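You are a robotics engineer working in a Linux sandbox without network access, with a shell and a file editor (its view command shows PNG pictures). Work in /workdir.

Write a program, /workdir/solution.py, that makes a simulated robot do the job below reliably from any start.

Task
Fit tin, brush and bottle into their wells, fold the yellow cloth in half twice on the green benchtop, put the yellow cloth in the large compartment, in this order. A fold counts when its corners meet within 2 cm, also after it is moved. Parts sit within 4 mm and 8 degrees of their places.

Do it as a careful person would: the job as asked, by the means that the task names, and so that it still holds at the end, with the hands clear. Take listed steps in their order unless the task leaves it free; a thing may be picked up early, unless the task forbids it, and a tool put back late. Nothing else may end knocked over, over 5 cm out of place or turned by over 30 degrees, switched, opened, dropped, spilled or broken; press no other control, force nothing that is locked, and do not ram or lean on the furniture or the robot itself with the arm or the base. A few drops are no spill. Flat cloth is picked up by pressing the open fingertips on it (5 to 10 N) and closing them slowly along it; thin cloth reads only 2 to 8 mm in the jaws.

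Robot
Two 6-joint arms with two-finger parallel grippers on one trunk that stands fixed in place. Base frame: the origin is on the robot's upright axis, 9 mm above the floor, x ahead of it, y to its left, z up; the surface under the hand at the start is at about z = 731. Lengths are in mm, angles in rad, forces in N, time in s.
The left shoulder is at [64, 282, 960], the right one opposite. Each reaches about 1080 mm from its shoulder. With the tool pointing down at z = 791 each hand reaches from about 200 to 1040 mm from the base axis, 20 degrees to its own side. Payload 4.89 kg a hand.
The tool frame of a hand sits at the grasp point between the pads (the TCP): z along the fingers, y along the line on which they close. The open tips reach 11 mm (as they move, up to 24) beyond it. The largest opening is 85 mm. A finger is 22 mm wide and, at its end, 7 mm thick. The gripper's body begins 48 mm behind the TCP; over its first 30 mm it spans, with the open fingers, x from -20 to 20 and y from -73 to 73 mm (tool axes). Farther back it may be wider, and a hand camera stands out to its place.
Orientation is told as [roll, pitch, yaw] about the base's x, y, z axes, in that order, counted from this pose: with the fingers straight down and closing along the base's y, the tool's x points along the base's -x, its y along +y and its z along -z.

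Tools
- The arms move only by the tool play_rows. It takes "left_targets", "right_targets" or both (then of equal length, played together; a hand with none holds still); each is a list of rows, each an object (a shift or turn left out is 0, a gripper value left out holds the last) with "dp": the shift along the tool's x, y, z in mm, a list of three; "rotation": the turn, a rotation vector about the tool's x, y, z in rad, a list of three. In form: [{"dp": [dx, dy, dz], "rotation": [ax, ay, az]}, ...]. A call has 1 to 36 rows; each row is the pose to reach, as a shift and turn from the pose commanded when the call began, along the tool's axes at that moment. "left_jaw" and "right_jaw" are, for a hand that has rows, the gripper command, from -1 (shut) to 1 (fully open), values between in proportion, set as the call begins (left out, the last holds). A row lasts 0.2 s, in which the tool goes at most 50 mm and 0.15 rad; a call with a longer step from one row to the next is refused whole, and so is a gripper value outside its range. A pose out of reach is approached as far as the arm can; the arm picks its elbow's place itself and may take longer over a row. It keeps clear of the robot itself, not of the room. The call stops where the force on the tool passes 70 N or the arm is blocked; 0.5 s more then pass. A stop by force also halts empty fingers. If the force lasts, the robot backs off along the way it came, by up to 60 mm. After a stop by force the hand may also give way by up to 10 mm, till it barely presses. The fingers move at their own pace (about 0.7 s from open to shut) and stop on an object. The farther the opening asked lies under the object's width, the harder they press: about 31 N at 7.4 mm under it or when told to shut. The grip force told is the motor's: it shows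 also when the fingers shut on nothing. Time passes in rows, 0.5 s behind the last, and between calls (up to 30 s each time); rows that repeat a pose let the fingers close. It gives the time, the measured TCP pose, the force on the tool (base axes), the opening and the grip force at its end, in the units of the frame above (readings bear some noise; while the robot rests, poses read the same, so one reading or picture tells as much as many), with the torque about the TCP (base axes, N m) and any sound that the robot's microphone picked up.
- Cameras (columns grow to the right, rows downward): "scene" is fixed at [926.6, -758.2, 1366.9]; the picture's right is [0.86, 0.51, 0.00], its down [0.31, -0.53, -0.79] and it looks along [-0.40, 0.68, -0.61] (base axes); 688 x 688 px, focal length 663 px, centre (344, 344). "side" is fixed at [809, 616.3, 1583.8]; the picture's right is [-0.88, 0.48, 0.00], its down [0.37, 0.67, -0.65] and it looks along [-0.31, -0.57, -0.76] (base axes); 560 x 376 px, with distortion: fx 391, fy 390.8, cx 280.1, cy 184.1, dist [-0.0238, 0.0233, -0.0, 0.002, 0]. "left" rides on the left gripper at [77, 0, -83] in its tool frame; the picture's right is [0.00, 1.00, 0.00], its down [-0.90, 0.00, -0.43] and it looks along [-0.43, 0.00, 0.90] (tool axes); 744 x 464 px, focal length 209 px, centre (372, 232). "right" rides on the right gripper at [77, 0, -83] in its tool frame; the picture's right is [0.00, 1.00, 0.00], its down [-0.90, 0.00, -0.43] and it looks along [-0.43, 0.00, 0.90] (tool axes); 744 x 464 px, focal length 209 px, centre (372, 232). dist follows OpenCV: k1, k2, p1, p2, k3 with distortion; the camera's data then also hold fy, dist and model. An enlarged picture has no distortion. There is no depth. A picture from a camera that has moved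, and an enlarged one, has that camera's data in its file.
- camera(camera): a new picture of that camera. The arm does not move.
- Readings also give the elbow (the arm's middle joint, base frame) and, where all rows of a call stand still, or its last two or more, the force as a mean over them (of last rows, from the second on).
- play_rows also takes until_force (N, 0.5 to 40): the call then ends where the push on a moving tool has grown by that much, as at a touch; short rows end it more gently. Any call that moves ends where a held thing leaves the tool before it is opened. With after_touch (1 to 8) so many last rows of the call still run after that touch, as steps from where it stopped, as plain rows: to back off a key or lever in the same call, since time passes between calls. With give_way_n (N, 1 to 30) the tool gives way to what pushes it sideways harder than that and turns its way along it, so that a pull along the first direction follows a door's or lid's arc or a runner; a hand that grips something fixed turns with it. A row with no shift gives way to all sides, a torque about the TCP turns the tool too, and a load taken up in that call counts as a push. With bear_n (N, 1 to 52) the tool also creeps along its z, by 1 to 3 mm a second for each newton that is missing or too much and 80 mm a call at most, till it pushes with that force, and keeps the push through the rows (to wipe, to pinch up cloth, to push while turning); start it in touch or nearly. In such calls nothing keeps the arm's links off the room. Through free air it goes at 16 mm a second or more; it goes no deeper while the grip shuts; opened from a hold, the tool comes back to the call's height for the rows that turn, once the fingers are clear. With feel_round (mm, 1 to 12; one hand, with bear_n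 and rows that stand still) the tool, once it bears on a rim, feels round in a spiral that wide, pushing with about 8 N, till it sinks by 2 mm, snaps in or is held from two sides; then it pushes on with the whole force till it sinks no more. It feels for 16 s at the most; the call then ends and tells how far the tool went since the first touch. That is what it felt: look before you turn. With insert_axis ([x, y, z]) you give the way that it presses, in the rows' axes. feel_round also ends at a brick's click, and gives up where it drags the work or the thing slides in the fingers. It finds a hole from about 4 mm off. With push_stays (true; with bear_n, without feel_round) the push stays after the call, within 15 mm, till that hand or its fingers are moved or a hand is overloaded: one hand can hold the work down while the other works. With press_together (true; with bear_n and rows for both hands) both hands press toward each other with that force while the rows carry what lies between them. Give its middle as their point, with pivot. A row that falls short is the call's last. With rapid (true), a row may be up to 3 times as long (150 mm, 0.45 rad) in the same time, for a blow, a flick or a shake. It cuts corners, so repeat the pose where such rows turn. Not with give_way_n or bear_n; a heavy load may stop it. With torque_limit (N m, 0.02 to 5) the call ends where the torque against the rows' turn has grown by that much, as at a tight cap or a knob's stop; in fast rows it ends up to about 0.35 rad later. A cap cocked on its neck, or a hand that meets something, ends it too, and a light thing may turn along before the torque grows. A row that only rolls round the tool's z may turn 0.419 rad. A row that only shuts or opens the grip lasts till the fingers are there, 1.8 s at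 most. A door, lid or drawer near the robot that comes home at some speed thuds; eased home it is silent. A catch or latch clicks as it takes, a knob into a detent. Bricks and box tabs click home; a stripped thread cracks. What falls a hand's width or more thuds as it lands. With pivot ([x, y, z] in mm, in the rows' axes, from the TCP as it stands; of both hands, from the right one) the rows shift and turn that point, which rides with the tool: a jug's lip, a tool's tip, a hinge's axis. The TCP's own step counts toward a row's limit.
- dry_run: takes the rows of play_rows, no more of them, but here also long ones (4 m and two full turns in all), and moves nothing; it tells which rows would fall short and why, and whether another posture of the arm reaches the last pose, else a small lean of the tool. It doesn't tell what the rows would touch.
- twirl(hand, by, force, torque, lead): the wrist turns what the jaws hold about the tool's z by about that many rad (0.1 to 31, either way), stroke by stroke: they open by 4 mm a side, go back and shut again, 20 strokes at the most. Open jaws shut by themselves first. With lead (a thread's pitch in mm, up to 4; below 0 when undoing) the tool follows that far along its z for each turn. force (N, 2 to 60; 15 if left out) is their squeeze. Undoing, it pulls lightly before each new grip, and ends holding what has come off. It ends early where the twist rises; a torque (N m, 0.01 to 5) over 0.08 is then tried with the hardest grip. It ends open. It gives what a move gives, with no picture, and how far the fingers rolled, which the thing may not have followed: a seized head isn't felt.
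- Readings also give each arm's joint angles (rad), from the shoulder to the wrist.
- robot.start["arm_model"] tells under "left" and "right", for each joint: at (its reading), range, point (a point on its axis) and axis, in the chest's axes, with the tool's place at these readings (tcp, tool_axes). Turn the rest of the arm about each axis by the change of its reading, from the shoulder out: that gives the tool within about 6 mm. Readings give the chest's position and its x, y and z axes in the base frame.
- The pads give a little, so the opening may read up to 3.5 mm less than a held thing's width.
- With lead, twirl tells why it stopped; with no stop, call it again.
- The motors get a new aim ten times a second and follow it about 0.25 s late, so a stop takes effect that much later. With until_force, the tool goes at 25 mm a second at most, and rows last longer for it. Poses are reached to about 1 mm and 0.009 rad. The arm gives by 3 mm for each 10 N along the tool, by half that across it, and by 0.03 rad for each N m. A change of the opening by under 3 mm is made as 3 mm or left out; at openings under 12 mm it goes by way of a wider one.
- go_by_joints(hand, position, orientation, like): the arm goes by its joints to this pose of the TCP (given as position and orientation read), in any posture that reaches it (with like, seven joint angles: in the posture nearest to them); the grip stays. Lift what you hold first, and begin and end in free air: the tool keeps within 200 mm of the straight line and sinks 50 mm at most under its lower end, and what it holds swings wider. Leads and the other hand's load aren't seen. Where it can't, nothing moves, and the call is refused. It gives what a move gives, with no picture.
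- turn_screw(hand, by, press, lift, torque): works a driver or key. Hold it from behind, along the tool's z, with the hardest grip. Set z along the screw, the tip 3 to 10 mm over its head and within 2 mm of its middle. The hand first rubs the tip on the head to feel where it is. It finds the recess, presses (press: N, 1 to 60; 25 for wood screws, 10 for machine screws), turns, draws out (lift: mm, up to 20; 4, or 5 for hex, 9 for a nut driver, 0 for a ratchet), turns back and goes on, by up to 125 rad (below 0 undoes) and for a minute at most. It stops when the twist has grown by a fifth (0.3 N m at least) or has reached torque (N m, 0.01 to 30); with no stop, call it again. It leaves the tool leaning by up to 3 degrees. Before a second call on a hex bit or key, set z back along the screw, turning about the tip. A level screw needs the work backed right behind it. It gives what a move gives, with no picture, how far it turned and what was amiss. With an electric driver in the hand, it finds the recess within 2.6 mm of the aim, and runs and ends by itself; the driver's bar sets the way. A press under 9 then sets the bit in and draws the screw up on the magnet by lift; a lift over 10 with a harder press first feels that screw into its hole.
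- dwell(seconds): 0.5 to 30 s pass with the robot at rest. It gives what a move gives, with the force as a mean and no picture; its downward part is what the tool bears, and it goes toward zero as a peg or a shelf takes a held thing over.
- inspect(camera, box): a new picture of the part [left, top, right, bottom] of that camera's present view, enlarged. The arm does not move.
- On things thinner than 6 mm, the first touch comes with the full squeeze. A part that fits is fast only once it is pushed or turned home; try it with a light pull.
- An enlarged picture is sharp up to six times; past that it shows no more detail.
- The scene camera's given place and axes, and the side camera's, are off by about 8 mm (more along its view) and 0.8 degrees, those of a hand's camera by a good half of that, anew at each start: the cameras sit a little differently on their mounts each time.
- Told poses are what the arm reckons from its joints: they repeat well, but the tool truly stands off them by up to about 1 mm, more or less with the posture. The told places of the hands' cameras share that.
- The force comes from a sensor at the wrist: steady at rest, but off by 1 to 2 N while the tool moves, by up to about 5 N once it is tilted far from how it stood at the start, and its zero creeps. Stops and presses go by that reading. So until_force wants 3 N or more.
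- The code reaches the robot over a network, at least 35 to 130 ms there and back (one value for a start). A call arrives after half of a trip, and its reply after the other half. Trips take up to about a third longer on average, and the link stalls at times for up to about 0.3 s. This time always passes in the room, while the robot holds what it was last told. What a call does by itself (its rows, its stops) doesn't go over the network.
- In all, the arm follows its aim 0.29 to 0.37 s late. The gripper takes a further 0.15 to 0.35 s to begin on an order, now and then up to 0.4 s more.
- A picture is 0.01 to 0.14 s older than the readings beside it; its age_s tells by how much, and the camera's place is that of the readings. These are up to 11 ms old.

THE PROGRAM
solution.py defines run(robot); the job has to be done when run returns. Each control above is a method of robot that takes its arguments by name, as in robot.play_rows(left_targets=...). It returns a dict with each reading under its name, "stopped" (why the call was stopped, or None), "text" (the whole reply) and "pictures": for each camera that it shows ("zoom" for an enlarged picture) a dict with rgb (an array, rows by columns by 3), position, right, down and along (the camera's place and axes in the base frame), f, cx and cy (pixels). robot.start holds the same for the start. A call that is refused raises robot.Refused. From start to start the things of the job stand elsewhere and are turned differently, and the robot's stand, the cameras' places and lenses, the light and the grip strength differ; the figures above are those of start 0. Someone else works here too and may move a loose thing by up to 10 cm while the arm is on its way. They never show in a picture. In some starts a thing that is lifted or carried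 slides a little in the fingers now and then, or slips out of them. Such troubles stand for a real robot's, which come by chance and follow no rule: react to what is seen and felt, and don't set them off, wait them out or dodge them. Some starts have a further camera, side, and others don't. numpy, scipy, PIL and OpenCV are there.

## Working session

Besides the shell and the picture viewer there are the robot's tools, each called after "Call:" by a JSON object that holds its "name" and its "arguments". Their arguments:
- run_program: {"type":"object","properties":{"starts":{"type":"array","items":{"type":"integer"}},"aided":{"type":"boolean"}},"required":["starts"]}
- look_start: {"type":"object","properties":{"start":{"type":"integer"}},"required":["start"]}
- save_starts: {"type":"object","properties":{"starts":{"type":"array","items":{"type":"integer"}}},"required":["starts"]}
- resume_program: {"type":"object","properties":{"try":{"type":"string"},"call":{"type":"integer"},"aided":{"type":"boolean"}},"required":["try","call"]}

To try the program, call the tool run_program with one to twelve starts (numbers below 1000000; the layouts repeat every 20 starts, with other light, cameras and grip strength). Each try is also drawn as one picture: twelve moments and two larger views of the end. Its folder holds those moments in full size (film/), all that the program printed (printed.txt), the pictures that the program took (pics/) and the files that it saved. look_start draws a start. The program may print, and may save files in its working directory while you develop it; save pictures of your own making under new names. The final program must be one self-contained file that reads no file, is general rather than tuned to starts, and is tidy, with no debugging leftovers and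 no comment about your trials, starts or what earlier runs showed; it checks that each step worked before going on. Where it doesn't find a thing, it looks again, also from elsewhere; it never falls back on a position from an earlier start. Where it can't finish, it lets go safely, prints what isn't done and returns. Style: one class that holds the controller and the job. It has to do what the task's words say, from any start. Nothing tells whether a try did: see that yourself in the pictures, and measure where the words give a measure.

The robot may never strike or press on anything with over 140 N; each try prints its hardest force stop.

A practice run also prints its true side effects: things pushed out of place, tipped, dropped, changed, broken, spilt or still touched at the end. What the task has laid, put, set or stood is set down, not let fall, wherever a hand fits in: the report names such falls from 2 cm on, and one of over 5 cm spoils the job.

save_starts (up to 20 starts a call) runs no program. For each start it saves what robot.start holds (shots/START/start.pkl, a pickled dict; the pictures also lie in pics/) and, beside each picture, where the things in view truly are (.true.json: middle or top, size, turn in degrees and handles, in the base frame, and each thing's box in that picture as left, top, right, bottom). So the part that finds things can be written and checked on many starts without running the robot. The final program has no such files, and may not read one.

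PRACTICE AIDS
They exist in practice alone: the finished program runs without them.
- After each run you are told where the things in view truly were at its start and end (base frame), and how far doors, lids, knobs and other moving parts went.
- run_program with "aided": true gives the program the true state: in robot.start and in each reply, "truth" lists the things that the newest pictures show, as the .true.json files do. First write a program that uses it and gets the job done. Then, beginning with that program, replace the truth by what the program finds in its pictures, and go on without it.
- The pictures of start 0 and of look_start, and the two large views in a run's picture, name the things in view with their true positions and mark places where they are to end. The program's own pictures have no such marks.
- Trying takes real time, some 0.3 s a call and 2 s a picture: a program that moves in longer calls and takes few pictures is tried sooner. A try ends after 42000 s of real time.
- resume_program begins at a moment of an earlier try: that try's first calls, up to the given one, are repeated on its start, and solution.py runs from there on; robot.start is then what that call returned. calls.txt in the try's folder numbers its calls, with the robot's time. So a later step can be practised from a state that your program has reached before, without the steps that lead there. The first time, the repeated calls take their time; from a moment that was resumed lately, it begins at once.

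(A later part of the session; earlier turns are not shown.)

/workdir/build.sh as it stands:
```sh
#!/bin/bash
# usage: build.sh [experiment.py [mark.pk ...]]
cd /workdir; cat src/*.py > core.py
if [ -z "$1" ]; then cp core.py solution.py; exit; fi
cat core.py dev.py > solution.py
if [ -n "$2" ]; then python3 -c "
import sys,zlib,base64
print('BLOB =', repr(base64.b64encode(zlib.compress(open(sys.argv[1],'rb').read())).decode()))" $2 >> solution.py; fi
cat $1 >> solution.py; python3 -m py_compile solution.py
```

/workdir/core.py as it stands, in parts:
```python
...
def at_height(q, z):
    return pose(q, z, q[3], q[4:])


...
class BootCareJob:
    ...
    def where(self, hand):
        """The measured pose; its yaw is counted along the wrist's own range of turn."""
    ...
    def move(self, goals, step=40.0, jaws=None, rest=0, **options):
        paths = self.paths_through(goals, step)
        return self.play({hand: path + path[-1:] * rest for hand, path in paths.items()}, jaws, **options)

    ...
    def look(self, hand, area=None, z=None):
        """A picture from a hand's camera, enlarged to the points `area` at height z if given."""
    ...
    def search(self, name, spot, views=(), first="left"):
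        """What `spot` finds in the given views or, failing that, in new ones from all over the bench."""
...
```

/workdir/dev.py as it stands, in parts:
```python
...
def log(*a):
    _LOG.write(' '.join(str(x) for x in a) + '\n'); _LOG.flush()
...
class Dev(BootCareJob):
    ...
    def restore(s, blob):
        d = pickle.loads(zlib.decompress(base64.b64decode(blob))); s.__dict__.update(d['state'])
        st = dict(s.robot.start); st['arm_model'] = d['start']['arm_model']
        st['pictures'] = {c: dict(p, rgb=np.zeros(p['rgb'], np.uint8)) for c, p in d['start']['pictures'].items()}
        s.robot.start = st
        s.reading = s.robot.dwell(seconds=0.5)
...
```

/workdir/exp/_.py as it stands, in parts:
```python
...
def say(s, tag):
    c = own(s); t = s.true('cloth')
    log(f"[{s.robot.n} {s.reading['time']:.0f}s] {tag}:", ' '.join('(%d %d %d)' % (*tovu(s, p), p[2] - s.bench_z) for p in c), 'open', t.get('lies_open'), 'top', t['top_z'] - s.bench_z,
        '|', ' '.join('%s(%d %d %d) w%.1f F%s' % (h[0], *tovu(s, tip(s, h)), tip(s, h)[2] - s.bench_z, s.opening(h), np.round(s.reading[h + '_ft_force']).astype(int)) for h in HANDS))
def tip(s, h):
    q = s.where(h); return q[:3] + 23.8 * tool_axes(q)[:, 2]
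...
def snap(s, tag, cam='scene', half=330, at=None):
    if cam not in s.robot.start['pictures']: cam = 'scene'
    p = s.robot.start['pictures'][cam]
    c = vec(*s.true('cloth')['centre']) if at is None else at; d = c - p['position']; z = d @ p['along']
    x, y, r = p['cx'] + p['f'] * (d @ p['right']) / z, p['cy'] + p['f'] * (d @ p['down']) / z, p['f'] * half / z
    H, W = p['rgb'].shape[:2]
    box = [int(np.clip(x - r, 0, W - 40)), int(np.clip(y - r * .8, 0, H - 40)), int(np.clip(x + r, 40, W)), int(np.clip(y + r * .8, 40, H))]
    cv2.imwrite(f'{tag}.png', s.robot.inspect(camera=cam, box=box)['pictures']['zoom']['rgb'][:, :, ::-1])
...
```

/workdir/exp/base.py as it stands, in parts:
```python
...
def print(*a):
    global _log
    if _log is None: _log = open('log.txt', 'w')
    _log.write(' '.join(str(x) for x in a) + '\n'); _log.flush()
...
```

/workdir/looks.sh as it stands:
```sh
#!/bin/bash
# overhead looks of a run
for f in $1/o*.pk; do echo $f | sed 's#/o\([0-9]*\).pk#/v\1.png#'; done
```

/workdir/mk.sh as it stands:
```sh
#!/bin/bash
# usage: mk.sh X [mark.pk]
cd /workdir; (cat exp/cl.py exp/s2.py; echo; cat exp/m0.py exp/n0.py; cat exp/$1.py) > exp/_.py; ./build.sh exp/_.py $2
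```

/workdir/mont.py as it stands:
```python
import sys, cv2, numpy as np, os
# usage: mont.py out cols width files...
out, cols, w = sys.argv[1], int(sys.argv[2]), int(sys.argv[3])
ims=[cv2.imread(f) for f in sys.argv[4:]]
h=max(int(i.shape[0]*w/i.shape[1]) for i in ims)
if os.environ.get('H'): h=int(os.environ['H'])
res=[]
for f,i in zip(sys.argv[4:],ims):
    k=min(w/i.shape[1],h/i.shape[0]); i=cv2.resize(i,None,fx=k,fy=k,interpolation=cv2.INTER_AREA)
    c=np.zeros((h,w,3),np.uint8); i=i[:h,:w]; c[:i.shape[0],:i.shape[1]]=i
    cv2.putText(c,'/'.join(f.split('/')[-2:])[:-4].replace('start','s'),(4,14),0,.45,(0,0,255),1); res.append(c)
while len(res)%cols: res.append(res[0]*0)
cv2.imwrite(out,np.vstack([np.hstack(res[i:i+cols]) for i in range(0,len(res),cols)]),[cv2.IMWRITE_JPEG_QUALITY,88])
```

Call:
{"name": "run_program", "arguments": {"starts": [0,7,8,9,10,11,12,16,17,18,3,5], "aided": true}}

```text
start 0: the program ran to its end; ended at 319 s after 131 calls; force stops 0; side effects: care cloth on the floor; picture: runs/043_start0/film.png
truly, at the start (base frame, mm): red balm tin middle [557.0, 405.0, 743.0], turned 30.0 degrees; boot brush middle [581.0, 296.0, 745.0], turned 75.0 degrees; small oil bottle middle [532.0, 163.0, 764.0], turned -27.0 degrees; yellow cloth middle [764.0, 230.0, 752.0], its own corners [[713.0, 371.0, 736.0], [737.0, 219.0, 731.0], [889.0, 146.0, 731.0], [675.0, 188.0, 731.0]], 28% lying open; green benchtop top [816.0, -4.0, 731.0], turned -86.0 degrees; large compartment top [644.0, -351.0, 735.0], turned -86.0 degrees; black care box middle [684.0, -348.0, 746.0], turned -86.0 degrees
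truly, at the end (base frame, mm): red balm tin middle [557.0, 405.0, 743.0], turned 30.0 degrees; boot brush middle [477.0, 546.0, 745.0], turned 33.0 degrees; small oil bottle middle [561.0, 558.0, 764.0], turned 17.0 degrees; yellow cloth middle [503.0, -190.0, 0.0], its own corners [[369.0, -138.0, 8.0], [410.0, -262.0, -9.0], [589.0, -162.0, 16.0], [613.0, -105.0, 1.0]], 35% lying open; green benchtop top [816.0, -4.0, 731.0], turned -86.0 degrees; large compartment top [644.0, -351.0, 735.0], turned -86.0 degrees; black care box middle [684.0, -348.0, 746.0], turned -86.0 degrees
RuntimeError: the cloth was not found

start 7: the program ran to its end; ended at 1262 s after 519 calls; force stops 0; side effects: none; picture: runs/043_start7/film.png
truly, at the start (base frame, mm): red balm tin middle [418.0, 394.0, 745.0], turned -27.0 degrees; boot brush middle [400.0, 174.0, 746.0], turned -174.0 degrees; small oil bottle middle [362.0, 95.0, 765.0], turned -62.0 degrees; yellow cloth middle [579.0, 266.0, 754.0], its own corners [[534.0, 379.0, 734.0], [537.0, 259.0, 733.0], [706.0, 198.0, 733.0], [491.0, 245.0, 734.0]], 28% lying open; green benchtop top [666.0, 54.0, 732.0], turned -81.0 degrees; large compartment top [526.0, -307.0, 736.0], turned -81.0 degrees; black care box middle [565.0, -301.0, 747.0], turned -81.0 degrees
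truly, at the end (base frame, mm): red balm tin middle [418.0, 394.0, 745.0], turned -27.0 degrees; boot brush middle [285.0, 570.0, 746.0], turned -109.0 degrees; small oil bottle middle [377.0, 585.0, 765.0], turned 21.0 degrees; yellow cloth middle [531.0, -320.0, 742.0], its own corners [[422.0, -305.0, 746.0], [464.0, -244.0, 737.0], [471.0, -237.0, 747.0], [451.0, -254.0, 757.0]], 27% lying open; green benchtop top [666.0, 54.0, 732.0], turned -81.0 degrees; large compartment top [526.0, -307.0, 736.0], turned -81.0 degrees; black care box middle [566.0, -301.0, 747.0], turned -81.0 degrees

start 8: the program ran to its end; ended at 1480 s after 568 calls; force stops 0; side effects: none; picture: runs/043_start8/film.png
truly, at the start (base frame, mm): red balm tin middle [549.0, 269.0, 748.0], turned 10.0 degrees; boot brush middle [524.0, 158.0, 750.0], turned -5.0 degrees; small oil bottle middle [576.0, -37.0, 769.0], turned -52.0 degrees; yellow cloth middle [734.0, 53.0, 755.0], its own corners [[790.0, 193.0, 737.0], [728.0, 49.0, 737.0], [802.0, -89.0, 737.0], [638.0, 93.0, 737.0]], 32% lying open; green benchtop top [739.0, -168.0, 736.0], turned -102.0 degrees; large compartment top [479.0, -455.0, 740.0], turned -102.0 degrees; black care box middle [518.0, -463.0, 751.0], turned -102.0 degrees
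truly, at the end (base frame, mm): red balm tin middle [549.0, 269.0, 748.0], turned 10.0 degrees; boot brush middle [567.0, 448.0, 750.0], turned 12.0 degrees; small oil bottle middle [666.0, 430.0, 769.0], turned -37.0 degrees; yellow cloth middle [480.0, -446.0, 744.0], its own corners [[434.0, -346.0, 750.0], [437.0, -347.0, 747.0], [415.0, -379.0, 748.0], [431.0, -349.0, 753.0]], 28% lying open; green benchtop top [739.0, -168.0, 736.0], turned -102.0 degrees; large compartment top [479.0, -455.0, 740.0], turned -102.0 degrees; black care box middle [518.0, -463.0, 751.0], turned -102.0 degrees

start 9: the program ran to its end; ended at 1362 s after 531 calls; force stops 0; side effects: none; picture: runs/043_start9/film.png
truly, at the start (base frame, mm): red balm tin middle [491.0, 303.0, 749.0], turned -18.0 degrees; boot brush middle [509.0, 181.0, 751.0], turned -135.0 degrees; small oil bottle middle [426.0, -58.0, 770.0], turned -17.0 degrees; yellow cloth middle [691.0, 160.0, 757.0], its own corners [[706.0, 282.0, 738.0], [652.0, 162.0, 743.0], [747.0, 19.0, 738.0], [602.0, 196.0, 738.0]], 30% lying open; green benchtop top [727.0, -160.0, 737.0], turned -96.0 degrees; large compartment top [501.0, -475.0, 741.0], turned -96.0 degrees; black care box middle [541.0, -478.0, 752.0], turned -96.0 degrees
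truly, at the end (base frame, mm): red balm tin middle [491.0, 303.0, 749.0], turned -18.0 degrees; boot brush middle [489.0, 438.0, 751.0], turned -161.0 degrees; small oil bottle middle [589.0, 428.0, 770.0], turned 43.0 degrees; yellow cloth middle [500.0, -467.0, 745.0], its own corners [[441.0, -374.0, 752.0], [440.0, -375.0, 742.0], [427.0, -409.0, 758.0], [453.0, -386.0, 767.0]], 28% lying open; green benchtop top [727.0, -160.0, 737.0], turned -96.0 degrees; large compartment top [501.0, -475.0, 741.0], turned -96.0 degrees; black care box middle [541.0, -478.0, 752.0], turned -96.0 degrees

start 10: the program ran to its end; ended at 1315 s after 500 calls; force stops 0; side effects: none; picture: runs/043_start10/film.png
truly, at the start (base frame, mm): red balm tin middle [568.0, 313.0, 757.0], turned -148.0 degrees; boot brush middle [477.0, 149.0, 758.0], turned -110.0 degrees; small oil bottle middle [481.0, -32.0, 777.0], turned -100.0 degrees; yellow cloth middle [687.0, 252.0, 764.0], its own corners [[662.0, 369.0, 745.0], [666.0, 253.0, 745.0], [794.0, 147.0, 745.0], [589.0, 246.0, 745.0]], 29% lying open; green benchtop top [741.0, -72.0, 744.0], turned -92.0 degrees; large compartment top [536.0, -401.0, 748.0], turned -92.0 degrees; black care box middle [576.0, -402.0, 759.0], turned -92.0 degrees
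truly, at the end (base frame, mm): red balm tin middle [568.0, 313.0, 757.0], turned -148.0 degrees; boot brush middle [464.0, 510.0, 758.0], turned -148.0 degrees; small oil bottle middle [519.0, 483.0, 759.0], turned -65.0 degrees; yellow cloth middle [537.0, -408.0, 757.0], its own corners [[480.0, -313.0, 753.0], [491.0, -314.0, 750.0], [498.0, -313.0, 751.0], [483.0, -361.0, 757.0]], 25% lying open; green benchtop top [741.0, -72.0, 744.0], turned -92.0 degrees; large compartment top [536.0, -401.0, 748.0], turned -92.0 degrees; black care box middle [576.0, -402.0, 759.0], turned -92.0 degrees

start 11: the program ran to its end; ended at 1233 s after 503 calls; force stops 0; side effects: none; picture: runs/043_start11/film.png
truly, at the start (base frame, mm): red balm tin middle [584.0, 553.0, 749.0], turned 93.0 degrees; boot brush middle [572.0, 142.0, 750.0], turned 104.0 degrees; small oil bottle middle [523.0, 289.0, 769.0], turned 174.0 degrees; yellow cloth middle [732.0, 376.0, 761.0], its own corners [[670.0, 472.0, 737.0], [728.0, 362.0, 737.0], [844.0, 292.0, 742.0], [680.0, 380.0, 748.0]], 19% lying open; green benchtop top [807.0, 65.0, 736.0], turned -85.0 degrees; large compartment top [640.0, -285.0, 740.0], turned -85.0 degrees; black care box middle [680.0, -281.0, 751.0], turned -85.0 degrees
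truly, at the end (base frame, mm): red balm tin middle [584.0, 553.0, 749.0], turned 93.0 degrees; boot brush middle [457.0, 605.0, 750.0], turned -137.0 degrees; small oil bottle middle [467.0, 507.0, 769.0], turned -154.0 degrees; yellow cloth middle [658.0, -270.0, 749.0], its own corners [[612.0, -180.0, 771.0], [607.0, -210.0, 773.0], [619.0, -184.0, 768.0], [623.0, -185.0, 767.0]], 24% lying open; green benchtop top [807.0, 65.0, 736.0], turned -85.0 degrees; large compartment top [640.0, -285.0, 740.0], turned -85.0 degrees; black care box middle [680.0, -281.0, 751.0], turned -85.0 degrees

start 12: the program ran to its end; ended at 939 s after 362 calls; force stops 0; side effects: none; picture: runs/043_start12/film.png
truly, at the start (base frame, mm): red balm tin middle [554.0, 332.0, 755.0], turned -122.0 degrees; boot brush middle [435.0, 129.0, 756.0], turned 151.0 degrees; small oil bottle middle [511.0, 62.0, 775.0], turned -63.0 degrees; yellow cloth middle [684.0, 113.0, 760.0], its own corners [[716.0, 224.0, 743.0], [668.0, 117.0, 743.0], [726.0, -37.0, 743.0], [637.0, 152.0, 743.0]], 28% lying open; green benchtop top [696.0, -180.0, 742.0], turned -96.0 degrees; large compartment top [467.0, -492.0, 746.0], turned -96.0 degrees; black care box middle [506.0, -496.0, 757.0], turned -96.0 degrees
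truly, at the end (base frame, mm): red balm tin middle [554.0, 332.0, 755.0], turned -122.0 degrees; boot brush middle [456.0, 422.0, 756.0], turned -158.0 degrees; small oil bottle middle [467.0, 342.0, 775.0], turned -167.0 degrees; yellow cloth middle [475.0, -496.0, 752.0], its own corners [[419.0, -401.0, 753.0], [428.0, -404.0, 750.0], [423.0, -402.0, 749.0], [415.0, -417.0, 753.0]], 26% lying open; green benchtop top [696.0, -180.0, 742.0], turned -96.0 degrees; large compartment top [467.0, -492.0, 746.0], turned -96.0 degrees; black care box middle [506.0, -496.0, 757.0], turned -96.0 degrees
TypeError: 'NoneType' object is not subscriptable

start 16: the program ran to its end; ended at 1194 s after 472 calls; force stops 0; side effects: none; picture: runs/043_start16/film.png
truly, at the start (base frame, mm): red balm tin middle [491.0, 459.0, 755.0], turned 96.0 degrees; boot brush middle [530.0, 76.0, 756.0], turned -158.0 degrees; small oil bottle middle [449.0, 292.0, 775.0], turned 45.0 degrees; yellow cloth middle [678.0, 311.0, 763.0], its own corners [[623.0, 451.0, 743.0], [637.0, 297.0, 743.0], [809.0, 242.0, 743.0], [587.0, 265.0, 743.0]], 30% lying open; green benchtop top [760.0, 91.0, 742.0], turned -80.0 degrees; large compartment top [625.0, -272.0, 746.0], turned -80.0 degrees; black care box middle [664.0, -266.0, 757.0], turned -80.0 degrees
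truly, at the end (base frame, mm): red balm tin middle [491.0, 459.0, 755.0], turned 96.0 degrees; boot brush middle [368.0, 600.0, 756.0], turned -126.0 degrees; small oil bottle middle [464.0, 616.0, 775.0], turned 93.0 degrees; yellow cloth middle [563.0, 194.0, 748.0], its own corners [[475.0, 258.0, 751.0], [478.0, 247.0, 743.0], [479.0, 247.0, 745.0], [471.0, 255.0, 751.0]], 26% lying open; green benchtop top [760.0, 91.0, 742.0], turned -80.0 degrees; large compartment top [625.0, -272.0, 746.0], turned -80.0 degrees

start 17: the program ran to its end; ended at 1410 s after 554 calls; force stops 0; side effects: none; picture: runs/043_start17/film.png
truly, at the start (base frame, mm): red balm tin middle [406.0, 412.0, 744.0], turned -70.0 degrees; boot brush middle [535.0, 393.0, 745.0], turned -87.0 degrees; small oil bottle middle [427.0, 196.0, 764.0], turned 128.0 degrees; yellow cloth middle [627.0, 370.0, 752.0], its own corners [[604.0, 487.0, 732.0], [617.0, 370.0, 732.0], [722.0, 263.0, 732.0], [560.0, 399.0, 732.0]], 25% lying open; green benchtop top [722.0, 72.0, 731.0], turned -84.0 degrees; large compartment top [564.0, -282.0, 735.0], turned -84.0 degrees; black care box middle [603.0, -278.0, 746.0], turned -84.0 degrees
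truly, at the end (base frame, mm): red balm tin middle [406.0, 412.0, 744.0], turned -70.0 degrees; boot brush middle [537.0, 387.0, 745.0], turned -88.0 degrees; small oil bottle middle [364.0, 606.0, 764.0], turned -165.0 degrees; yellow cloth middle [563.0, -285.0, 740.0], its own corners [[476.0, -225.0, 745.0], [477.0, -221.0, 747.0], [487.0, -216.0, 742.0], [485.0, -218.0, 736.0]], 26% lying open; green benchtop top [722.0, 72.0, 731.0], turned -84.0 degrees; large compartment top [564.0, -282.0, 735.0], turned -84.0 degrees; black care box middle [603.0, -278.0, 746.0], turned -84.0 degrees

start 18: the program ran to its end; ended at 1288 s after 508 calls; force stops 0; side effects: none; picture: runs/043_start18/film.png
truly, at the start (base frame, mm): red balm tin middle [509.0, 326.0, 759.0], turned 32.0 degrees; boot brush middle [447.0, 66.0, 760.0], turned -43.0 degrees; small oil bottle middle [443.0, 196.0, 779.0], turned 77.0 degrees; yellow cloth middle [712.0, 58.0, 766.0], its own corners [[769.0, 191.0, 756.0], [702.0, 45.0, 747.0], [758.0, -41.0, 779.0], [667.0, 89.0, 747.0]], 20% lying open; green benchtop top [704.0, -174.0, 746.0], turned -97.0 degrees; large compartment top [471.0, -483.0, 750.0], turned -97.0 degrees; black care box middle [511.0, -488.0, 761.0], turned -97.0 degrees
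truly, at the end (base frame, mm): red balm tin middle [509.0, 326.0, 759.0], turned 32.0 degrees; boot brush middle [475.0, 431.0, 760.0], turned 25.0 degrees; small oil bottle middle [443.0, 196.0, 779.0], turned 77.0 degrees; yellow cloth middle [649.0, -73.0, 748.0], its own corners [[520.0, 102.0, 756.0], [820.0, 62.0, 747.0], [784.0, -248.0, 747.0], [499.0, -175.0, 769.0]], 97% lying open; green benchtop top [704.0, -174.0, 746.0], turned -97.0 degrees; large compartment top [471.0, -483.0, 750.0], turned -97.0 degrees
RuntimeError: enough

start 3: the program ran to its end; ended at 1171 s after 424 calls; force stops 0; side effects: none; picture: runs/043_start3/film.png
truly, at the start (base frame, mm): red balm tin middle [546.0, 24.0, 762.0], turned 173.0 degrees; boot brush middle [417.0, 266.0, 764.0], turned 143.0 degrees; small oil bottle middle [392.0, 361.0, 783.0], turned -53.0 degrees; yellow cloth middle [626.0, 223.0, 769.0], its own corners [[606.0, 377.0, 754.0], [635.0, 222.0, 751.0], [730.0, 125.0, 751.0], [541.0, 222.0, 753.0]], 29% lying open; green benchtop top [684.0, -5.0, 750.0], turned -85.0 degrees; large compartment top [521.0, -357.0, 754.0], turned -85.0 degrees; black care box middle [561.0, -353.0, 765.0], turned -85.0 degrees
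truly, at the end (base frame, mm): red balm tin middle [336.0, 535.0, 762.0], turned -143.0 degrees; boot brush middle [431.0, 542.0, 764.0], turned -142.0 degrees; small oil bottle middle [392.0, 361.0, 783.0], turned -53.0 degrees; yellow cloth middle [585.0, 3.0, 771.0], its own corners [[573.0, -124.0, 751.0], [656.0, -70.0, 750.0], [747.0, 101.0, 756.0], [575.0, 99.0, 772.0]], 50% lying open; green benchtop top [684.0, -5.0, 750.0], turned -85.0 degrees; large compartment top [646.0, 115.0, 755.0], turned 174.0 degrees; black care box middle [641.0, 75.0, 766.0], turned 174.0 degrees
RuntimeError: enough

start 5: the program ran to its end; ended at 1639 s after 665 calls; force stops 0; side effects: none; picture: runs/043_start5/film.png
truly, at the start (base frame, mm): red balm tin middle [408.0, 463.0, 745.0], turned -81.0 degrees; boot brush middle [518.0, 261.0, 746.0], turned 65.0 degrees; small oil bottle middle [447.0, 398.0, 765.0], turned -127.0 degrees; yellow cloth middle [660.0, 397.0, 750.0], its own corners [[655.0, 551.0, 733.0], [651.0, 394.0, 733.0], [760.0, 289.0, 733.0], [572.0, 398.0, 737.0]], 31% lying open; green benchtop top [769.0, 147.0, 732.0], turned -78.0 degrees; large compartment top [650.0, -222.0, 736.0], turned -78.0 degrees; black care box middle [689.0, -214.0, 747.0], turned -78.0 degrees
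truly, at the end (base frame, mm): red balm tin middle [408.0, 463.0, 745.0], turned -81.0 degrees; boot brush middle [361.0, 642.0, 746.0], turned 55.0 degrees; small oil bottle middle [454.0, 663.0, 765.0], turned -17.0 degrees; yellow cloth middle [671.0, -207.0, 748.0], its own corners [[612.0, -124.0, 741.0], [610.0, -124.0, 739.0], [610.0, -120.0, 737.0], [604.0, -150.0, 754.0]], 20% lying open; green benchtop top [769.0, 147.0, 732.0], turned -78.0 degrees; large compartment top [654.0, -214.0, 736.0], turned -75.0 degrees; black care box middle [693.0, -204.0, 747.0], turned -75.0 degrees
```

```bash
cd /workdir; cat > a5.py <<'EOF'
import sys,re,glob
for f in sorted(glob.glob(f'runs/{sys.argv[1]}_start*/log.txt'),key=lambda f:int(re.search(r'start(\d+)',f)[1])):
    out=f.split('/')[1][4:]+': '; folding=False
    for l in open(f):
        l=l.rstrip()
        if l.startswith('SEE') and not folding: out+='%d '%(100*float(re.search(r'open ([\d.]+)',l)[1])); t=re.search(r' (\d+)s\]',l)[1]
        elif l=='  iron' and not folding: out+='i '
        elif l=='  trail': out+='\n  T ' if folding else 't '; folding=False
        elif l.startswith('OFFS'): out+='@'+t+l[9:]+'\n    '; folding=True
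        elif l.startswith('WIDTH'): out+='w'+l.split(' ',1)[1].replace(' ','')+' '
        elif l.startswith('VARIANT'): out+='\n    V'+l[8:]+' '
        elif l.startswith('LOST'): out+=l+' '
        elif re.match('REL (fold|creased|pinched|stowed)',l): out+=re.sub(r'\(0 0 \d+\) ?','',l[4:]).replace('xy ','=').replace(' 3d ','/')+' '
        elif 'Error' in l: out+=l[:60]
    print(out)
EOF
python3 a5.py 043
```

```text
start0: 28 t 38 98 i i     raise RuntimeError(f"{name} was not found")RuntimeError: the cloth was not found
start3: 28 77 98 i i 97 @254 (10 0 z18) (1 0 z4) (6 -4 z14) (-4 1 z4)
    w[2.0,2.4] fold1 (-34 -23 2) (-1 -14 10)  w[6.0,2.4] fold2 (-34 -20 2) (-29 7 2) (-32 -27 6) =41/41 
    V3 creased (-34 -20 2) (-27 5 2) (-35 -32 6) =47/47 pinched (-35 -21 2) (-29 6 2) (-35 -37 6) =51/51 stowed (-32 -7 6) (-28 12 38) (-56 -29 8) =62/62 
  T 22 t 23 t 39 74 73 61 63 61 77 77 87 68 51 51     if s.k > 14 and not getattr(s, 'folding', 0): s.mark('stRuntimeError: enough
start5: 31 t 40 71 93 t 36 36 36 35 35 61 84 97 i i 98 @634 (-1 4 z1) (3 -7 z15) (1 -3 z7) (3 1 z1)
    w[2.4,2.4] fold1 (-3 0 7) (-12 6 1)  w[1.9,4.1] fold2 (-1 2 3) (2 5 13) (5 4 16) =6/16 
    V5 creased (-1 2 3) (1 5 13) (3 3 17) =4/16 w8.4 pinched (-1 2 3) (1 4 11) (-1 -3 11) =6/10 stowed (0 3 11) (4 0 20) (-13 -40 13) =45/45 
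  T 30 33 50 49 52 59 97 i i i 98 98 i i 86 97 i i i 99 @1460 (-1 -2 z1) (2 -1 z1) (8 0 z12) (5 -4 z10)
    w[2.9,2.4] fold1 (-2 -8 3) (9 -2 17)  w[2.4,3.1] fold2 (0 -2 3) (4 2 3) (1 -21 18) =23/27 
    V0 pinched (1 -2 3) (2 2 3) (-1 -27 18) =29/32 stowed (-1 -4 7) (1 -4 9) (-12 -28 22) =30/35 
start7: 28 75 98 i i i 99 @288 (1 -4 z12) (1 3 z3) (3 -3 z12) (2 -4 z3)
    w[2.0,3.6] fold1 (-22 -20 8) (-1 -14 8)  w[0.0,2.0] fold2 (-27 -14 10) (-14 -9 8) (-30 -33 8) =44/44 
    V1 w2.9 pinched (-25 -15 9) (-14 -10 9) (-31 -44 10) =53/54 stowed (-20 -14 13) (-15 -10 13) (-30 -66 12) =72/72 
  T 36 96 99 i i i 33 75 80 96 i i i 98 i 99 i 99 98 i i 99 @1087 (3 7 z3) (7 1 z18) (-1 -2 z1) (1 2 z6)
    w[2.3,2.0] fold1 (8 4 11) (-2 9 4)  w[2.0,2.9] fold2 (10 3 11) (-13 -7 19) (-25 -13 14) =38/38 
    V2 w3.6 pinched (10 3 10) (-14 -6 18) (-41 -29 11) =59/59 stowed (8 6 15) (-14 -8 25) (-51 -54 14) =83/83 
start8: 32 82 100 i 99 100 i i 100 @345 (5 -1 z14) (3 -1 z14) (1 -2 z2) (0 3 z11)
    w[2.4,1.9] fold1 (4 3 13) (5 6 5)  w[2.9,2.4] fold2 (2 5 8) (3 0 12) (-4 -4 11) =10/11 
    V2 w1.9 pinched (2 5 9) (4 -2 15) (-13 -22 2) =30/31 stowed (3 4 13) (6 -2 21) (-29 -34 6) =49/49 
  T 34 t 30 98 @671 (5 -9 z17) (0 2 z6) (3 -1 z13) (0 2 z2)
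    w[2.4,2.4] fold1 (7 -1 5) (5 -5 8)  w[0.0,8.4] fold2 (8 2 2) (13 -8 12) (24 -294 9) =296/296 
  T 39 t 45 t 32 33 t 43 71 91 98 i i 98 @1246 (0 -5 z8) (2 -4 z10) (2 -1 z8) (0 0 z8)
    w[2.4,2.4] fold1 (-5 0 12) (2 -2 12)  w[1.9,3.1] fold2 (-4 0 9) (-13 -4 7) (-9 -19 8) =21/21 
    V4 creased (-4 -1 9) (-13 -5 8) (-9 -19 8) =21/21 w5.5 pinched (-4 0 9) (-13 -4 8) (-10 -21 10) =22/23 stowed (-3 0 15) (-5 -3 18) (-15 -36 13) =38/38 
start9: 30 t 56 t 56 52 99 i i 93 96 98 i i 100 i 99 100 i i 99 @636 (7 -4 z10) (5 -1 z13) (-2 1 z3) (-1 -2 z2)
    w[2.5,2.8] fold1 (3 -5 20) (7 0 6)  w[4.5,9.5] fold2 (-1 -4 4) (-9 2 13) (-12 -1 12) =11/15 
    V3 creased (-1 -4 4) (-9 -1 14) (-13 -4 14) =13/17 pinched (-1 -4 4) (-10 -1 15) (-14 -4 14) =14/18 stowed (1 -4 12) (-7 -4 23) (-11 -6 21) =13/19 
  T 40 t 46 80 96 i i 98 @1124 (1 -6 z2) (9 1 z18) (-1 4 z2) (1 3 z2)
    w[2.5,9.5] fold1 (6 3 19) (9 0 4)  w[5.3,4.8] fold2 (2 3 11) (10 -8 25) (41 -99 7) =109/109 
    V4 creased (2 3 11) (10 -8 25) (44 -94 6) =105/106 w3.9 pinched (3 2 11) (11 -7 25) (45 -102 6) =112/112 stowed (1 1 16) (14 -10 31) (-9 -35 22) =37/39 
start10: 28 71 90 96 98 i i 100 @350 (3 -1 z7) (2 -2 z9) (3 -2 z7) (9 -4 z15)
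    w[2.3,2.3] fold1 (-7 -8 1) (0 -3 4)  w[3.1,2.7] fold2 (-7 -5 1) (-11 -3 10) (-11 -10 10) =14/16 
    V4 creased (-7 -5 1) (-12 -3 11) (-11 -11 10) =15/17 w2.7 pinched (-7 -5 2) (-11 -2 12) (-11 -20 9) =23/24 stowed (-3 -4 6) (-8 -1 18) (-7 -26 13) =27/28 
  T 51 65 77 63 80 79 81 79 79 99 i 99 @1092 (-1 0 z6) (1 -2 z1) (4 -5 z5) (-1 3 z8)
    w[2.3,2.3] fold1 (10 -21 21) (1 -3 16)  w[0.0,2.3] fold2 (-3 -5 2) (-13 -6 6) (-3 -32 12) =32/33 
    V5 creased (-3 -6 2) (-13 -6 7) (-4 -34 12) =34/35 w4.7 pinched (-3 -5 2) (-12 -6 7) (-4 -43 11) =43/44 stowed (-7 -1 5) (-18 -1 8) (-13 -48 12) =50/50 
start11: 19 t 25 71 t 39 35 74 96 i i i 88 93 98 i i 99 i i 99 @649 (5 1 z12) (11 -1 z18) (5 2 z16) (-1 1 z1)
    w[3.2,2.4] fold1 (-1 0 5) (0 5 5)  w[2.4,5.6] fold2 (-1 -1 2) (-13 6 12) (-14 6 14) =14/19 
    V5 creased (-1 -1 2) (-13 6 12) (-14 5 14) =14/19 w6.8 pinched (-1 -1 2) (-11 4 16) (-14 -1 14) =14/19 stowed (-1 0 7) (-5 5 24) (-14 -6 16) =14/20 
  T 36 89 97 i i 98 @1055 (-1 -1 z1) (1 0 z12) (9 -2 z18) (3 1 z10)
    w[9.2,2.0] fold1 (4 -6 5) (0 1 14)  w[5.2,2.8] fold2 (4 -5 3) (-6 -2 7) (-4 -27 29) =27/38 
    V0 pinched (2 -4 3) (-7 -1 6) (-7 -27 28) =28/39 stowed (4 -1 31) (-7 5 35) (-14 -25 37) =30/30 
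start12: 28 75 100 i i 100 i 100 99 i 100 @388 (5 -3 z11) (5 0 z18) (1 3 z1) (3 1 z17)
    w[2.1,2.1] fold1 (0 8 12) (-8 11 3)  w[12.0,2.8] fold2 (2 7 5) (-6 2 6) (-1 -1 8) =9/9 
    V0 pinched (2 7 5) (-6 4 6) (-2 0 8) =9/9 stowed (5 4 17) (-4 1 18) (-2 -5 18) =11/11 
  T 36 85 97 i 98 @750 (-3 -1 z11) (-3 0 z8) (2 1 z14) (-2 0 z10)
    w[2.3,2.3] fold1 (1 -8 6) (1 1 7)  w[3.9,2.8] fold2 (3 -4 4) (-6 -2 8) (-14 -20 5) =24/24 
    V1 w6.0 pinched (3 -4 4) (-6 -1 7) (-13 -19 5) =23/23 stowed (5 -1 8) (-4 1 11) (-6 -16 11) =18/18 TypeError: 'NoneType' object is not subscriptable
start16: 30 30 t 43 99 i 99 @247 (5 1 z19) (-4 2 z1) (2 2 z7) (3 4 z9)
    w[1.9,2.4] fold1 (5 3 4) (7 -2 17)  w[0.0,8.0] fold2 (6 3 2) (3 5 3) (6 -6 6) =11/11 
    V4 creased (6 3 2) (4 4 3) (6 -6 7) =10/11 w4.8 pinched (6 3 2) (4 4 3) (7 -6 7) =11/11 stowed (4 3 6) (1 4 7) (11 0 15) =11/15 
  T 37 62 75 82 85 88 85 89 88 88 96 i i 100 @1055 (3 0 z8) (3 -2 z8) (-4 -1 z1) (2 -1 z17)
    w[2.4,2.4] fold1 (5 -1 13) (4 4 17)  w[4.8,6.4] fold2 (1 0 3) (-6 9 9) (-1 11 9) =11/13 
start17: 25 25 78 94 100 i i 100 @322 (1 1 z0) (0 0 z10) (-2 1 z0) (-2 -1 z2)
    w[2.3,2.3] fold1 (2 4 8) (-4 5 14)  w[5.3,2.6] fold2 (1 4 4) (-2 4 4) (1 -8 12) =12/14 
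    V5 creased (1 4 4) (-2 4 4) (0 -8 12) =12/14 w7.6 pinched (1 4 4) (-2 3 6) (-7 -27 8) =32/32 stowed (1 3 8) (1 3 8) (-29 -34 12) =47/47 
  T 40 59 96 i 98 @713 (0 2 z0) (7 -1 z24) (0 1 z8) (7 6 z20)
    w[1.7,1.7] fold1 (20 9 6) (15 5 4)  w[2.3,4.3] fold2 (16 12 2) (7 12 10) (-6 5 12) =23/24 
    V0 pinched (17 12 2) (8 12 10) (-6 4 12) =24/26 stowed (20 -2 8) (13 -5 18) (-9 -8 16) =29/30 
  T 34 t 40 94 91 90 97 i i 99 @1234 (-3 -5 z6) (3 0 z6) (0 5 z0) (4 -2 z0)
    w[2.3,2.3] fold1 (7 1 16) (4 0 8)  w[4.3,9.2] fold2 (4 4 6) (-6 1 12) (-8 -7 8) =16/16 
    V1 w6.9 pinched (4 3 6) (-6 1 12) (-8 -7 8) =15/15 stowed (2 2 10) (-8 -2 16) (-10 -6 14) =14/14 
start18: 20 44 86 88 98 i i i 99 i i 99 @417 (2 -1 z14) (-3 4 z5) (-1 -4 z0) (-4 1 z0)
    w[2.4,2.4] fold1 (5 -9 19) (2 0 14)  w[3.2,2.8] fold2 (-4 -2 6) (-1 27 0) (-10 -40 4) =67/67 
  T 53 74 97 i i i 98 i 98 91 91 89 92 97 i i 98 i 98 96 i i 97 i     if s.k > 14 and not getattr(s, 'folding', 0): s.mark('stRuntimeError: enough
```

```bash
cd /workdir && cut -c1-200 runs/043_start0/log.txt | head -14; grep -n -B5 -A1 "open 0.33" runs/043_start7/log.txt | cut -c1-200; ls runs/043_start0/film; sed -n 76,104p runs/043_start0/calls.txt | cut -c1-150; H=330 python3 mont.py view/m.jpg 4 400 $(./looks.sh runs/043_start0 | tail -1) $(ls runs/043_start0/film/* | tail -7)
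```

```text
stage [-143.77   39.75]
MARK parts call 38
SEE [41 96s] (-76 381 4) (-63 227 0) (83 144 0) (-127 201 0) open 0.28 quad [ 84.  83. 325. 275.] stray 83  
  pinch l2:100 [2.0]
  trail
SEE [54 127s] (-29 169 3) (-155 150 0) (-133 -103 0) (-283 68 0) open 0.38 quad [132. 100. 381. 321.] stray 80  
  pinch l3:2 r2:4 [3.2, 1.6]
  lay_out True 257.0
SEE [70 176s] (15 215 0) (20 -95 0) (-289 -98 0) (-286 189 0) open 0.98 quad [306. 309. 310. 313.] stray 16 [14.  4.  1. 16.] 
  iron
  iron
Traceback (most recent call last):
  File "solution.py", line 1221, in run
    try: f(s)
49-  lay_out True 260.0
50-SEE [238 610s] (-164 -109 0) (-155 184 0) (149 197 0) (139 -107 9) open 0.99 quad [310. 309. 314. 309.] stray 11 [ 7. 11.  5. 11.] 
51-  iron
52-  iron
53-  iron
54:SEE [283 700s] (-357 -250 0) (-236 -220 37) (-318 -167 0) (-60 -224 12) open 0.33 quad [129. 118. 214. 300.] stray 35 [ 0. -0. 13. 13.] 
55-  pinch l3:35 r2:38 [2.9, 5.2]
00_0s.png
01_18s.png
02_45s.png
03_67s.png
04_89s.png
05_113s.png
06_127s.png
07_158s.png
08_190s.png
09_227s.png
10_274s.png
11_319s.png
76 191.5 s play_rows
77 193.3 s play_rows
78 194.4 s play_rows
79 196.2 s play_rows
80 198.0 s play_rows
81 199.1 s play_rows
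82 201.2 s play_rows
83 204.9 s play_rows
84 206.8 s play_rows
85 208.7 s play_rows
86 209.8 s play_rows
87 211.6 s play_rows
88 212.7 s play_rows
89 214.5 s play_rows
90 216.9 s play_rows
91 218.6 s play_rows
92 220.4 s play_rows
93 222.5 s play_rows
94 227.4 s play_rows
95 232.1 s play_rows
96 232.2 s camera
97 234.4 s play_rows
98 234.4 s camera
99 238.0 s play_rows
100 242.1 s play_rows
101 242.2 s camera
102 245.8 s play_rows
103 249.9 s play_rows
104 249.9 s camera
```

View /workdir/view/m.jpg

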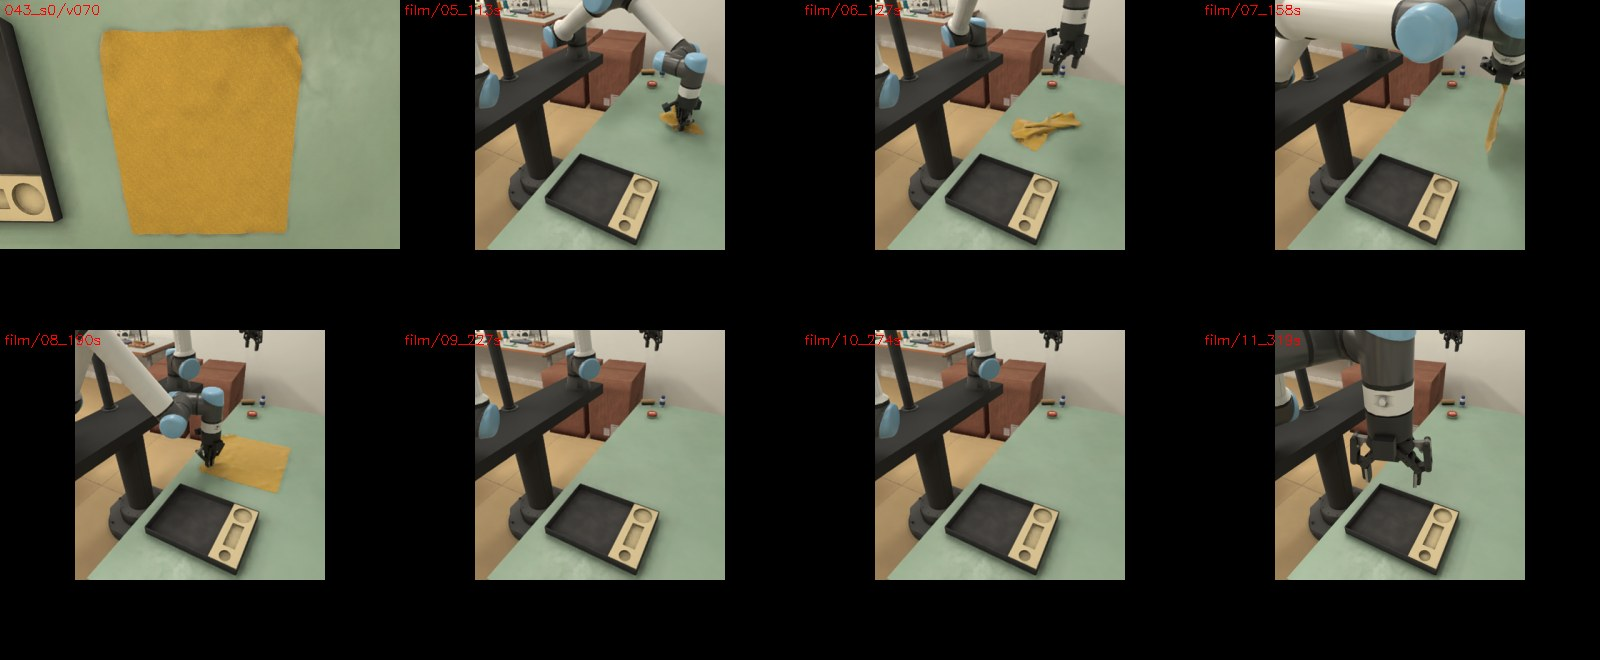

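```bash
cd /workdir && cat > exp/n3.py <<'EOF'
@guarded
def run(s):
    s.restore(BLOB); h = 'right'; s.look(h); say(s, 'start'); snap(s, 't001', half=90, at=tip(s, h))
    for i, z in enumerate((20, 60, 130)):
        s.move({h: at_height(s.where(h), s.bench_z + 15 + z)}, step=17, rest=4); s.look(h); say(s, 'up'); log(s.reading['right_ft_force'], s.reading['right_moment']); snap(s, f't00{i + 2}', half=90 + z, at=tip(s, h))
EOF
./mk.sh n3 runs/043_start0/mark_parts.pk; sed -n 70,84p runs/043_start0/calls.txt | tr '\n' ';'
```

```text
70 175.6 s inspect;71 180.0 s play_rows;72 185.5 s play_rows;73 187.4 s play_rows;74 189.3 s play_rows;75 190.4 s play_rows;76 191.5 s play_rows;77 193.3 s play_rows;78 194.4 s play_rows;79 196.2 s play_rows;80 198.0 s play_rows;81 199.1 s play_rows;82 201.2 s play_rows;83 204.9 s play_rows;84 206.8 s play_rows;
```

Call:
{"name": "resume_program", "arguments": {"try": "043_start0", "call": 81, "aided": true}}

```text
start 0: the program ran to its end; ended at 207 s after 12 calls; force stops 0; side effects: none; picture: runs/044_start0/film.png
truly, at the start (base frame, mm): red balm tin middle [557.0, 405.0, 743.0], turned 30.0 degrees; boot brush middle [581.0, 296.0, 745.0], turned 75.0 degrees; small oil bottle middle [532.0, 163.0, 764.0], turned -27.0 degrees; yellow cloth middle [764.0, 230.0, 752.0], its own corners [[713.0, 371.0, 736.0], [737.0, 219.0, 731.0], [889.0, 146.0, 731.0], [675.0, 188.0, 731.0]], 28% lying open; green benchtop top [816.0, -4.0, 731.0], turned -86.0 degrees; large compartment top [644.0, -351.0, 735.0], turned -86.0 degrees; black care box middle [684.0, -348.0, 746.0], turned -86.0 degrees
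truly, at the end (base frame, mm): red balm tin middle [557.0, 405.0, 743.0], turned 30.0 degrees; boot brush middle [477.0, 546.0, 745.0], turned 33.0 degrees; small oil bottle middle [561.0, 558.0, 764.0], turned 17.0 degrees; yellow cloth middle [674.0, 37.0, 732.0], its own corners [[816.0, 212.0, 731.0], [843.0, -98.0, 731.0], [532.0, -134.0, 731.0], [517.0, 165.0, 731.0]], 98% lying open; green benchtop top [816.0, -4.0, 731.0], turned -86.0 degrees; large compartment top [644.0, -351.0, 735.0], turned -86.0 degrees; black care box middle [684.0, -348.0, 746.0], turned -86.0 degrees
```

```bash
cd /workdir && d=$(ls -d runs/* | tail -1); echo $d; cut -c1-210 $d/log.txt; H=300 python3 mont.py view/m.jpg 4 400 $d/t*.png $d/v*.png
```

```text
runs/044_start0
[2 200s] start: (15 215 0) (20 -95 0) (-291 -108 0) (-286 189 0) open 0.98 top 12.899999999999977 | l(-361 741 258) w85.1 F[1 0 0] r(-275 -87 -5) w70.7 F[1 1 6]
[5 202s] up: (15 215 0) (20 -95 0) (-292 -109 0) (-286 189 0) open 0.98 top 12.899999999999977 | l(-361 741 258) w85.1 F[0 0 0] r(-276 -88 8) w70.0 F[ 0 -1  0]
[0.2, -0.7, 0.1] [0.09, 0.03, -0.01]
[8 204s] up: (15 215 0) (20 -95 0) (-292 -109 0) (-286 189 0) open 0.98 top 12.899999999999977 | l(-361 741 258) w85.1 F[0 0 0] r(-275 -87 51) w70.0 F[0 0 0]
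[0.4, -0.5, 0.1] [0.07, 0.05, 0.01]
[11 207s] up: (15 215 0) (20 -95 0) (-292 -109 0) (-286 189 0) open 0.98 top 12.899999999999977 | l(-361 741 258) w85.1 F[0 0 0] r(-275 -88 121) w70.0 F[0 0 0]
[0.3, 0.2, 0.2] [-0.03, 0.03, 0.0]
END 207.0 real 14.447619915008545 cpu 0.881259229
```

View /workdir/view/m.jpg

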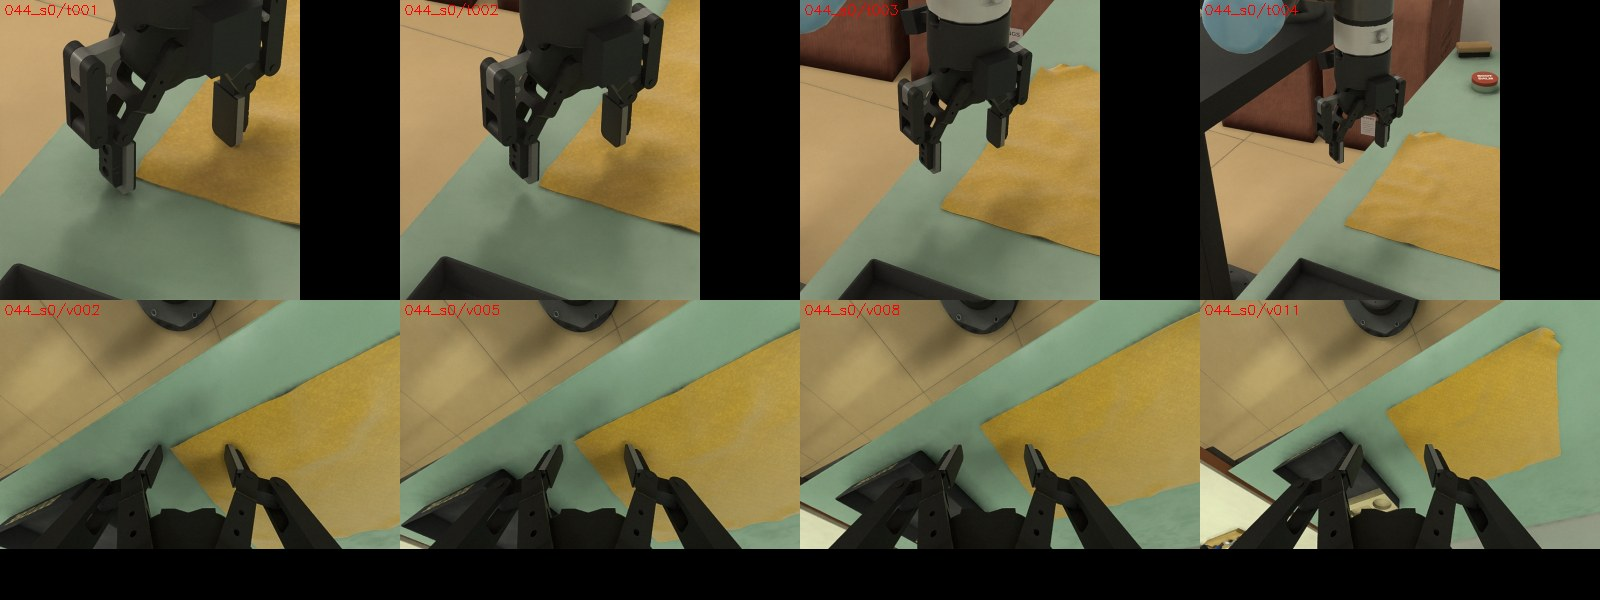

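```bash
cd /workdir && sed -i "s/h = 'right'/h = 'left'/" exp/n3.py; ./mk.sh n3 runs/043_start0/mark_parts.pk
```

```text
(no output)
```

Call:
{"name": "resume_program", "arguments": {"try": "043_start0", "call": 92, "aided": true}}

```text
start 0: the program ran to its end; ended at 231 s after 12 calls; force stops 0; side effects: care cloth is still touched; picture: runs/045_start0/film.png
truly, at the start (base frame, mm): red balm tin middle [557.0, 405.0, 743.0], turned 30.0 degrees; boot brush middle [581.0, 296.0, 745.0], turned 75.0 degrees; small oil bottle middle [532.0, 163.0, 764.0], turned -27.0 degrees; yellow cloth middle [764.0, 230.0, 752.0], its own corners [[713.0, 371.0, 736.0], [737.0, 219.0, 731.0], [889.0, 146.0, 731.0], [675.0, 188.0, 731.0]], 28% lying open; green benchtop top [816.0, -4.0, 731.0], turned -86.0 degrees; large compartment top [644.0, -351.0, 735.0], turned -86.0 degrees; black care box middle [684.0, -348.0, 746.0], turned -86.0 degrees
truly, at the end (base frame, mm): red balm tin middle [557.0, 405.0, 743.0], turned 30.0 degrees; boot brush middle [477.0, 546.0, 745.0], turned 33.0 degrees; small oil bottle middle [561.0, 558.0, 764.0], turned 17.0 degrees; yellow cloth middle [652.0, 53.0, 732.0], its own corners [[793.0, 228.0, 731.0], [820.0, -84.0, 731.0], [507.0, -115.0, 731.0], [487.0, 191.0, 731.0]], 97% lying open; green benchtop top [816.0, -4.0, 731.0], turned -86.0 degrees; large compartment top [644.0, -351.0, 735.0], turned -86.0 degrees
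```

```bash
cd /workdir; d=$(ls -d runs/* | tail -1); echo $d; cut -c1-210 $d/log.txt; H=300 python3 mont.py view/m.jpg 4 400 $d/t*.png $d/v*.png
```

```text
runs/045_start0
[2 221s] start: (-6 233 0) (-1 -80 0) (-315 -89 0) (-314 217 0) open 0.97 top 10.899999999999977 | l(-361 741 258) w85.1 F[0 0 0] r(-279 178 -7) w71.6 F[ 1 -1  5]
[5 226s] up: (-6 233 0) (-1 -80 0) (-315 -89 0) (-314 217 0) open 0.97 top 10.899999999999977 | l(-361 742 11) w85.1 F[1 1 0] r(-279 178 -7) w71.6 F[ 1 -1  5]
[1.3, -0.6, 4.9] [0.08, 0.03, 0.01]
[8 228s] up: (-6 233 0) (-1 -80 0) (-315 -89 0) (-314 217 0) open 0.97 top 10.899999999999977 | l(-361 741 51) w85.1 F[ 0  0 -1] r(-279 178 -7) w71.6 F[1 0 5]
[1.2, -0.5, 5.0] [0.07, -0.01, 0.01]
[11 231s] up: (-6 233 0) (-1 -80 0) (-315 -89 0) (-314 217 0) open 0.97 top 10.899999999999977 | l(-361 741 121) w85.1 F[ 0  0 -1] r(-279 178 -7) w71.6 F[1 0 5]
[1.4, -0.4, 5.0] [0.04, 0.03, 0.01]
END 231.3 real 45.23958706855774 cpu 0.5942812
```

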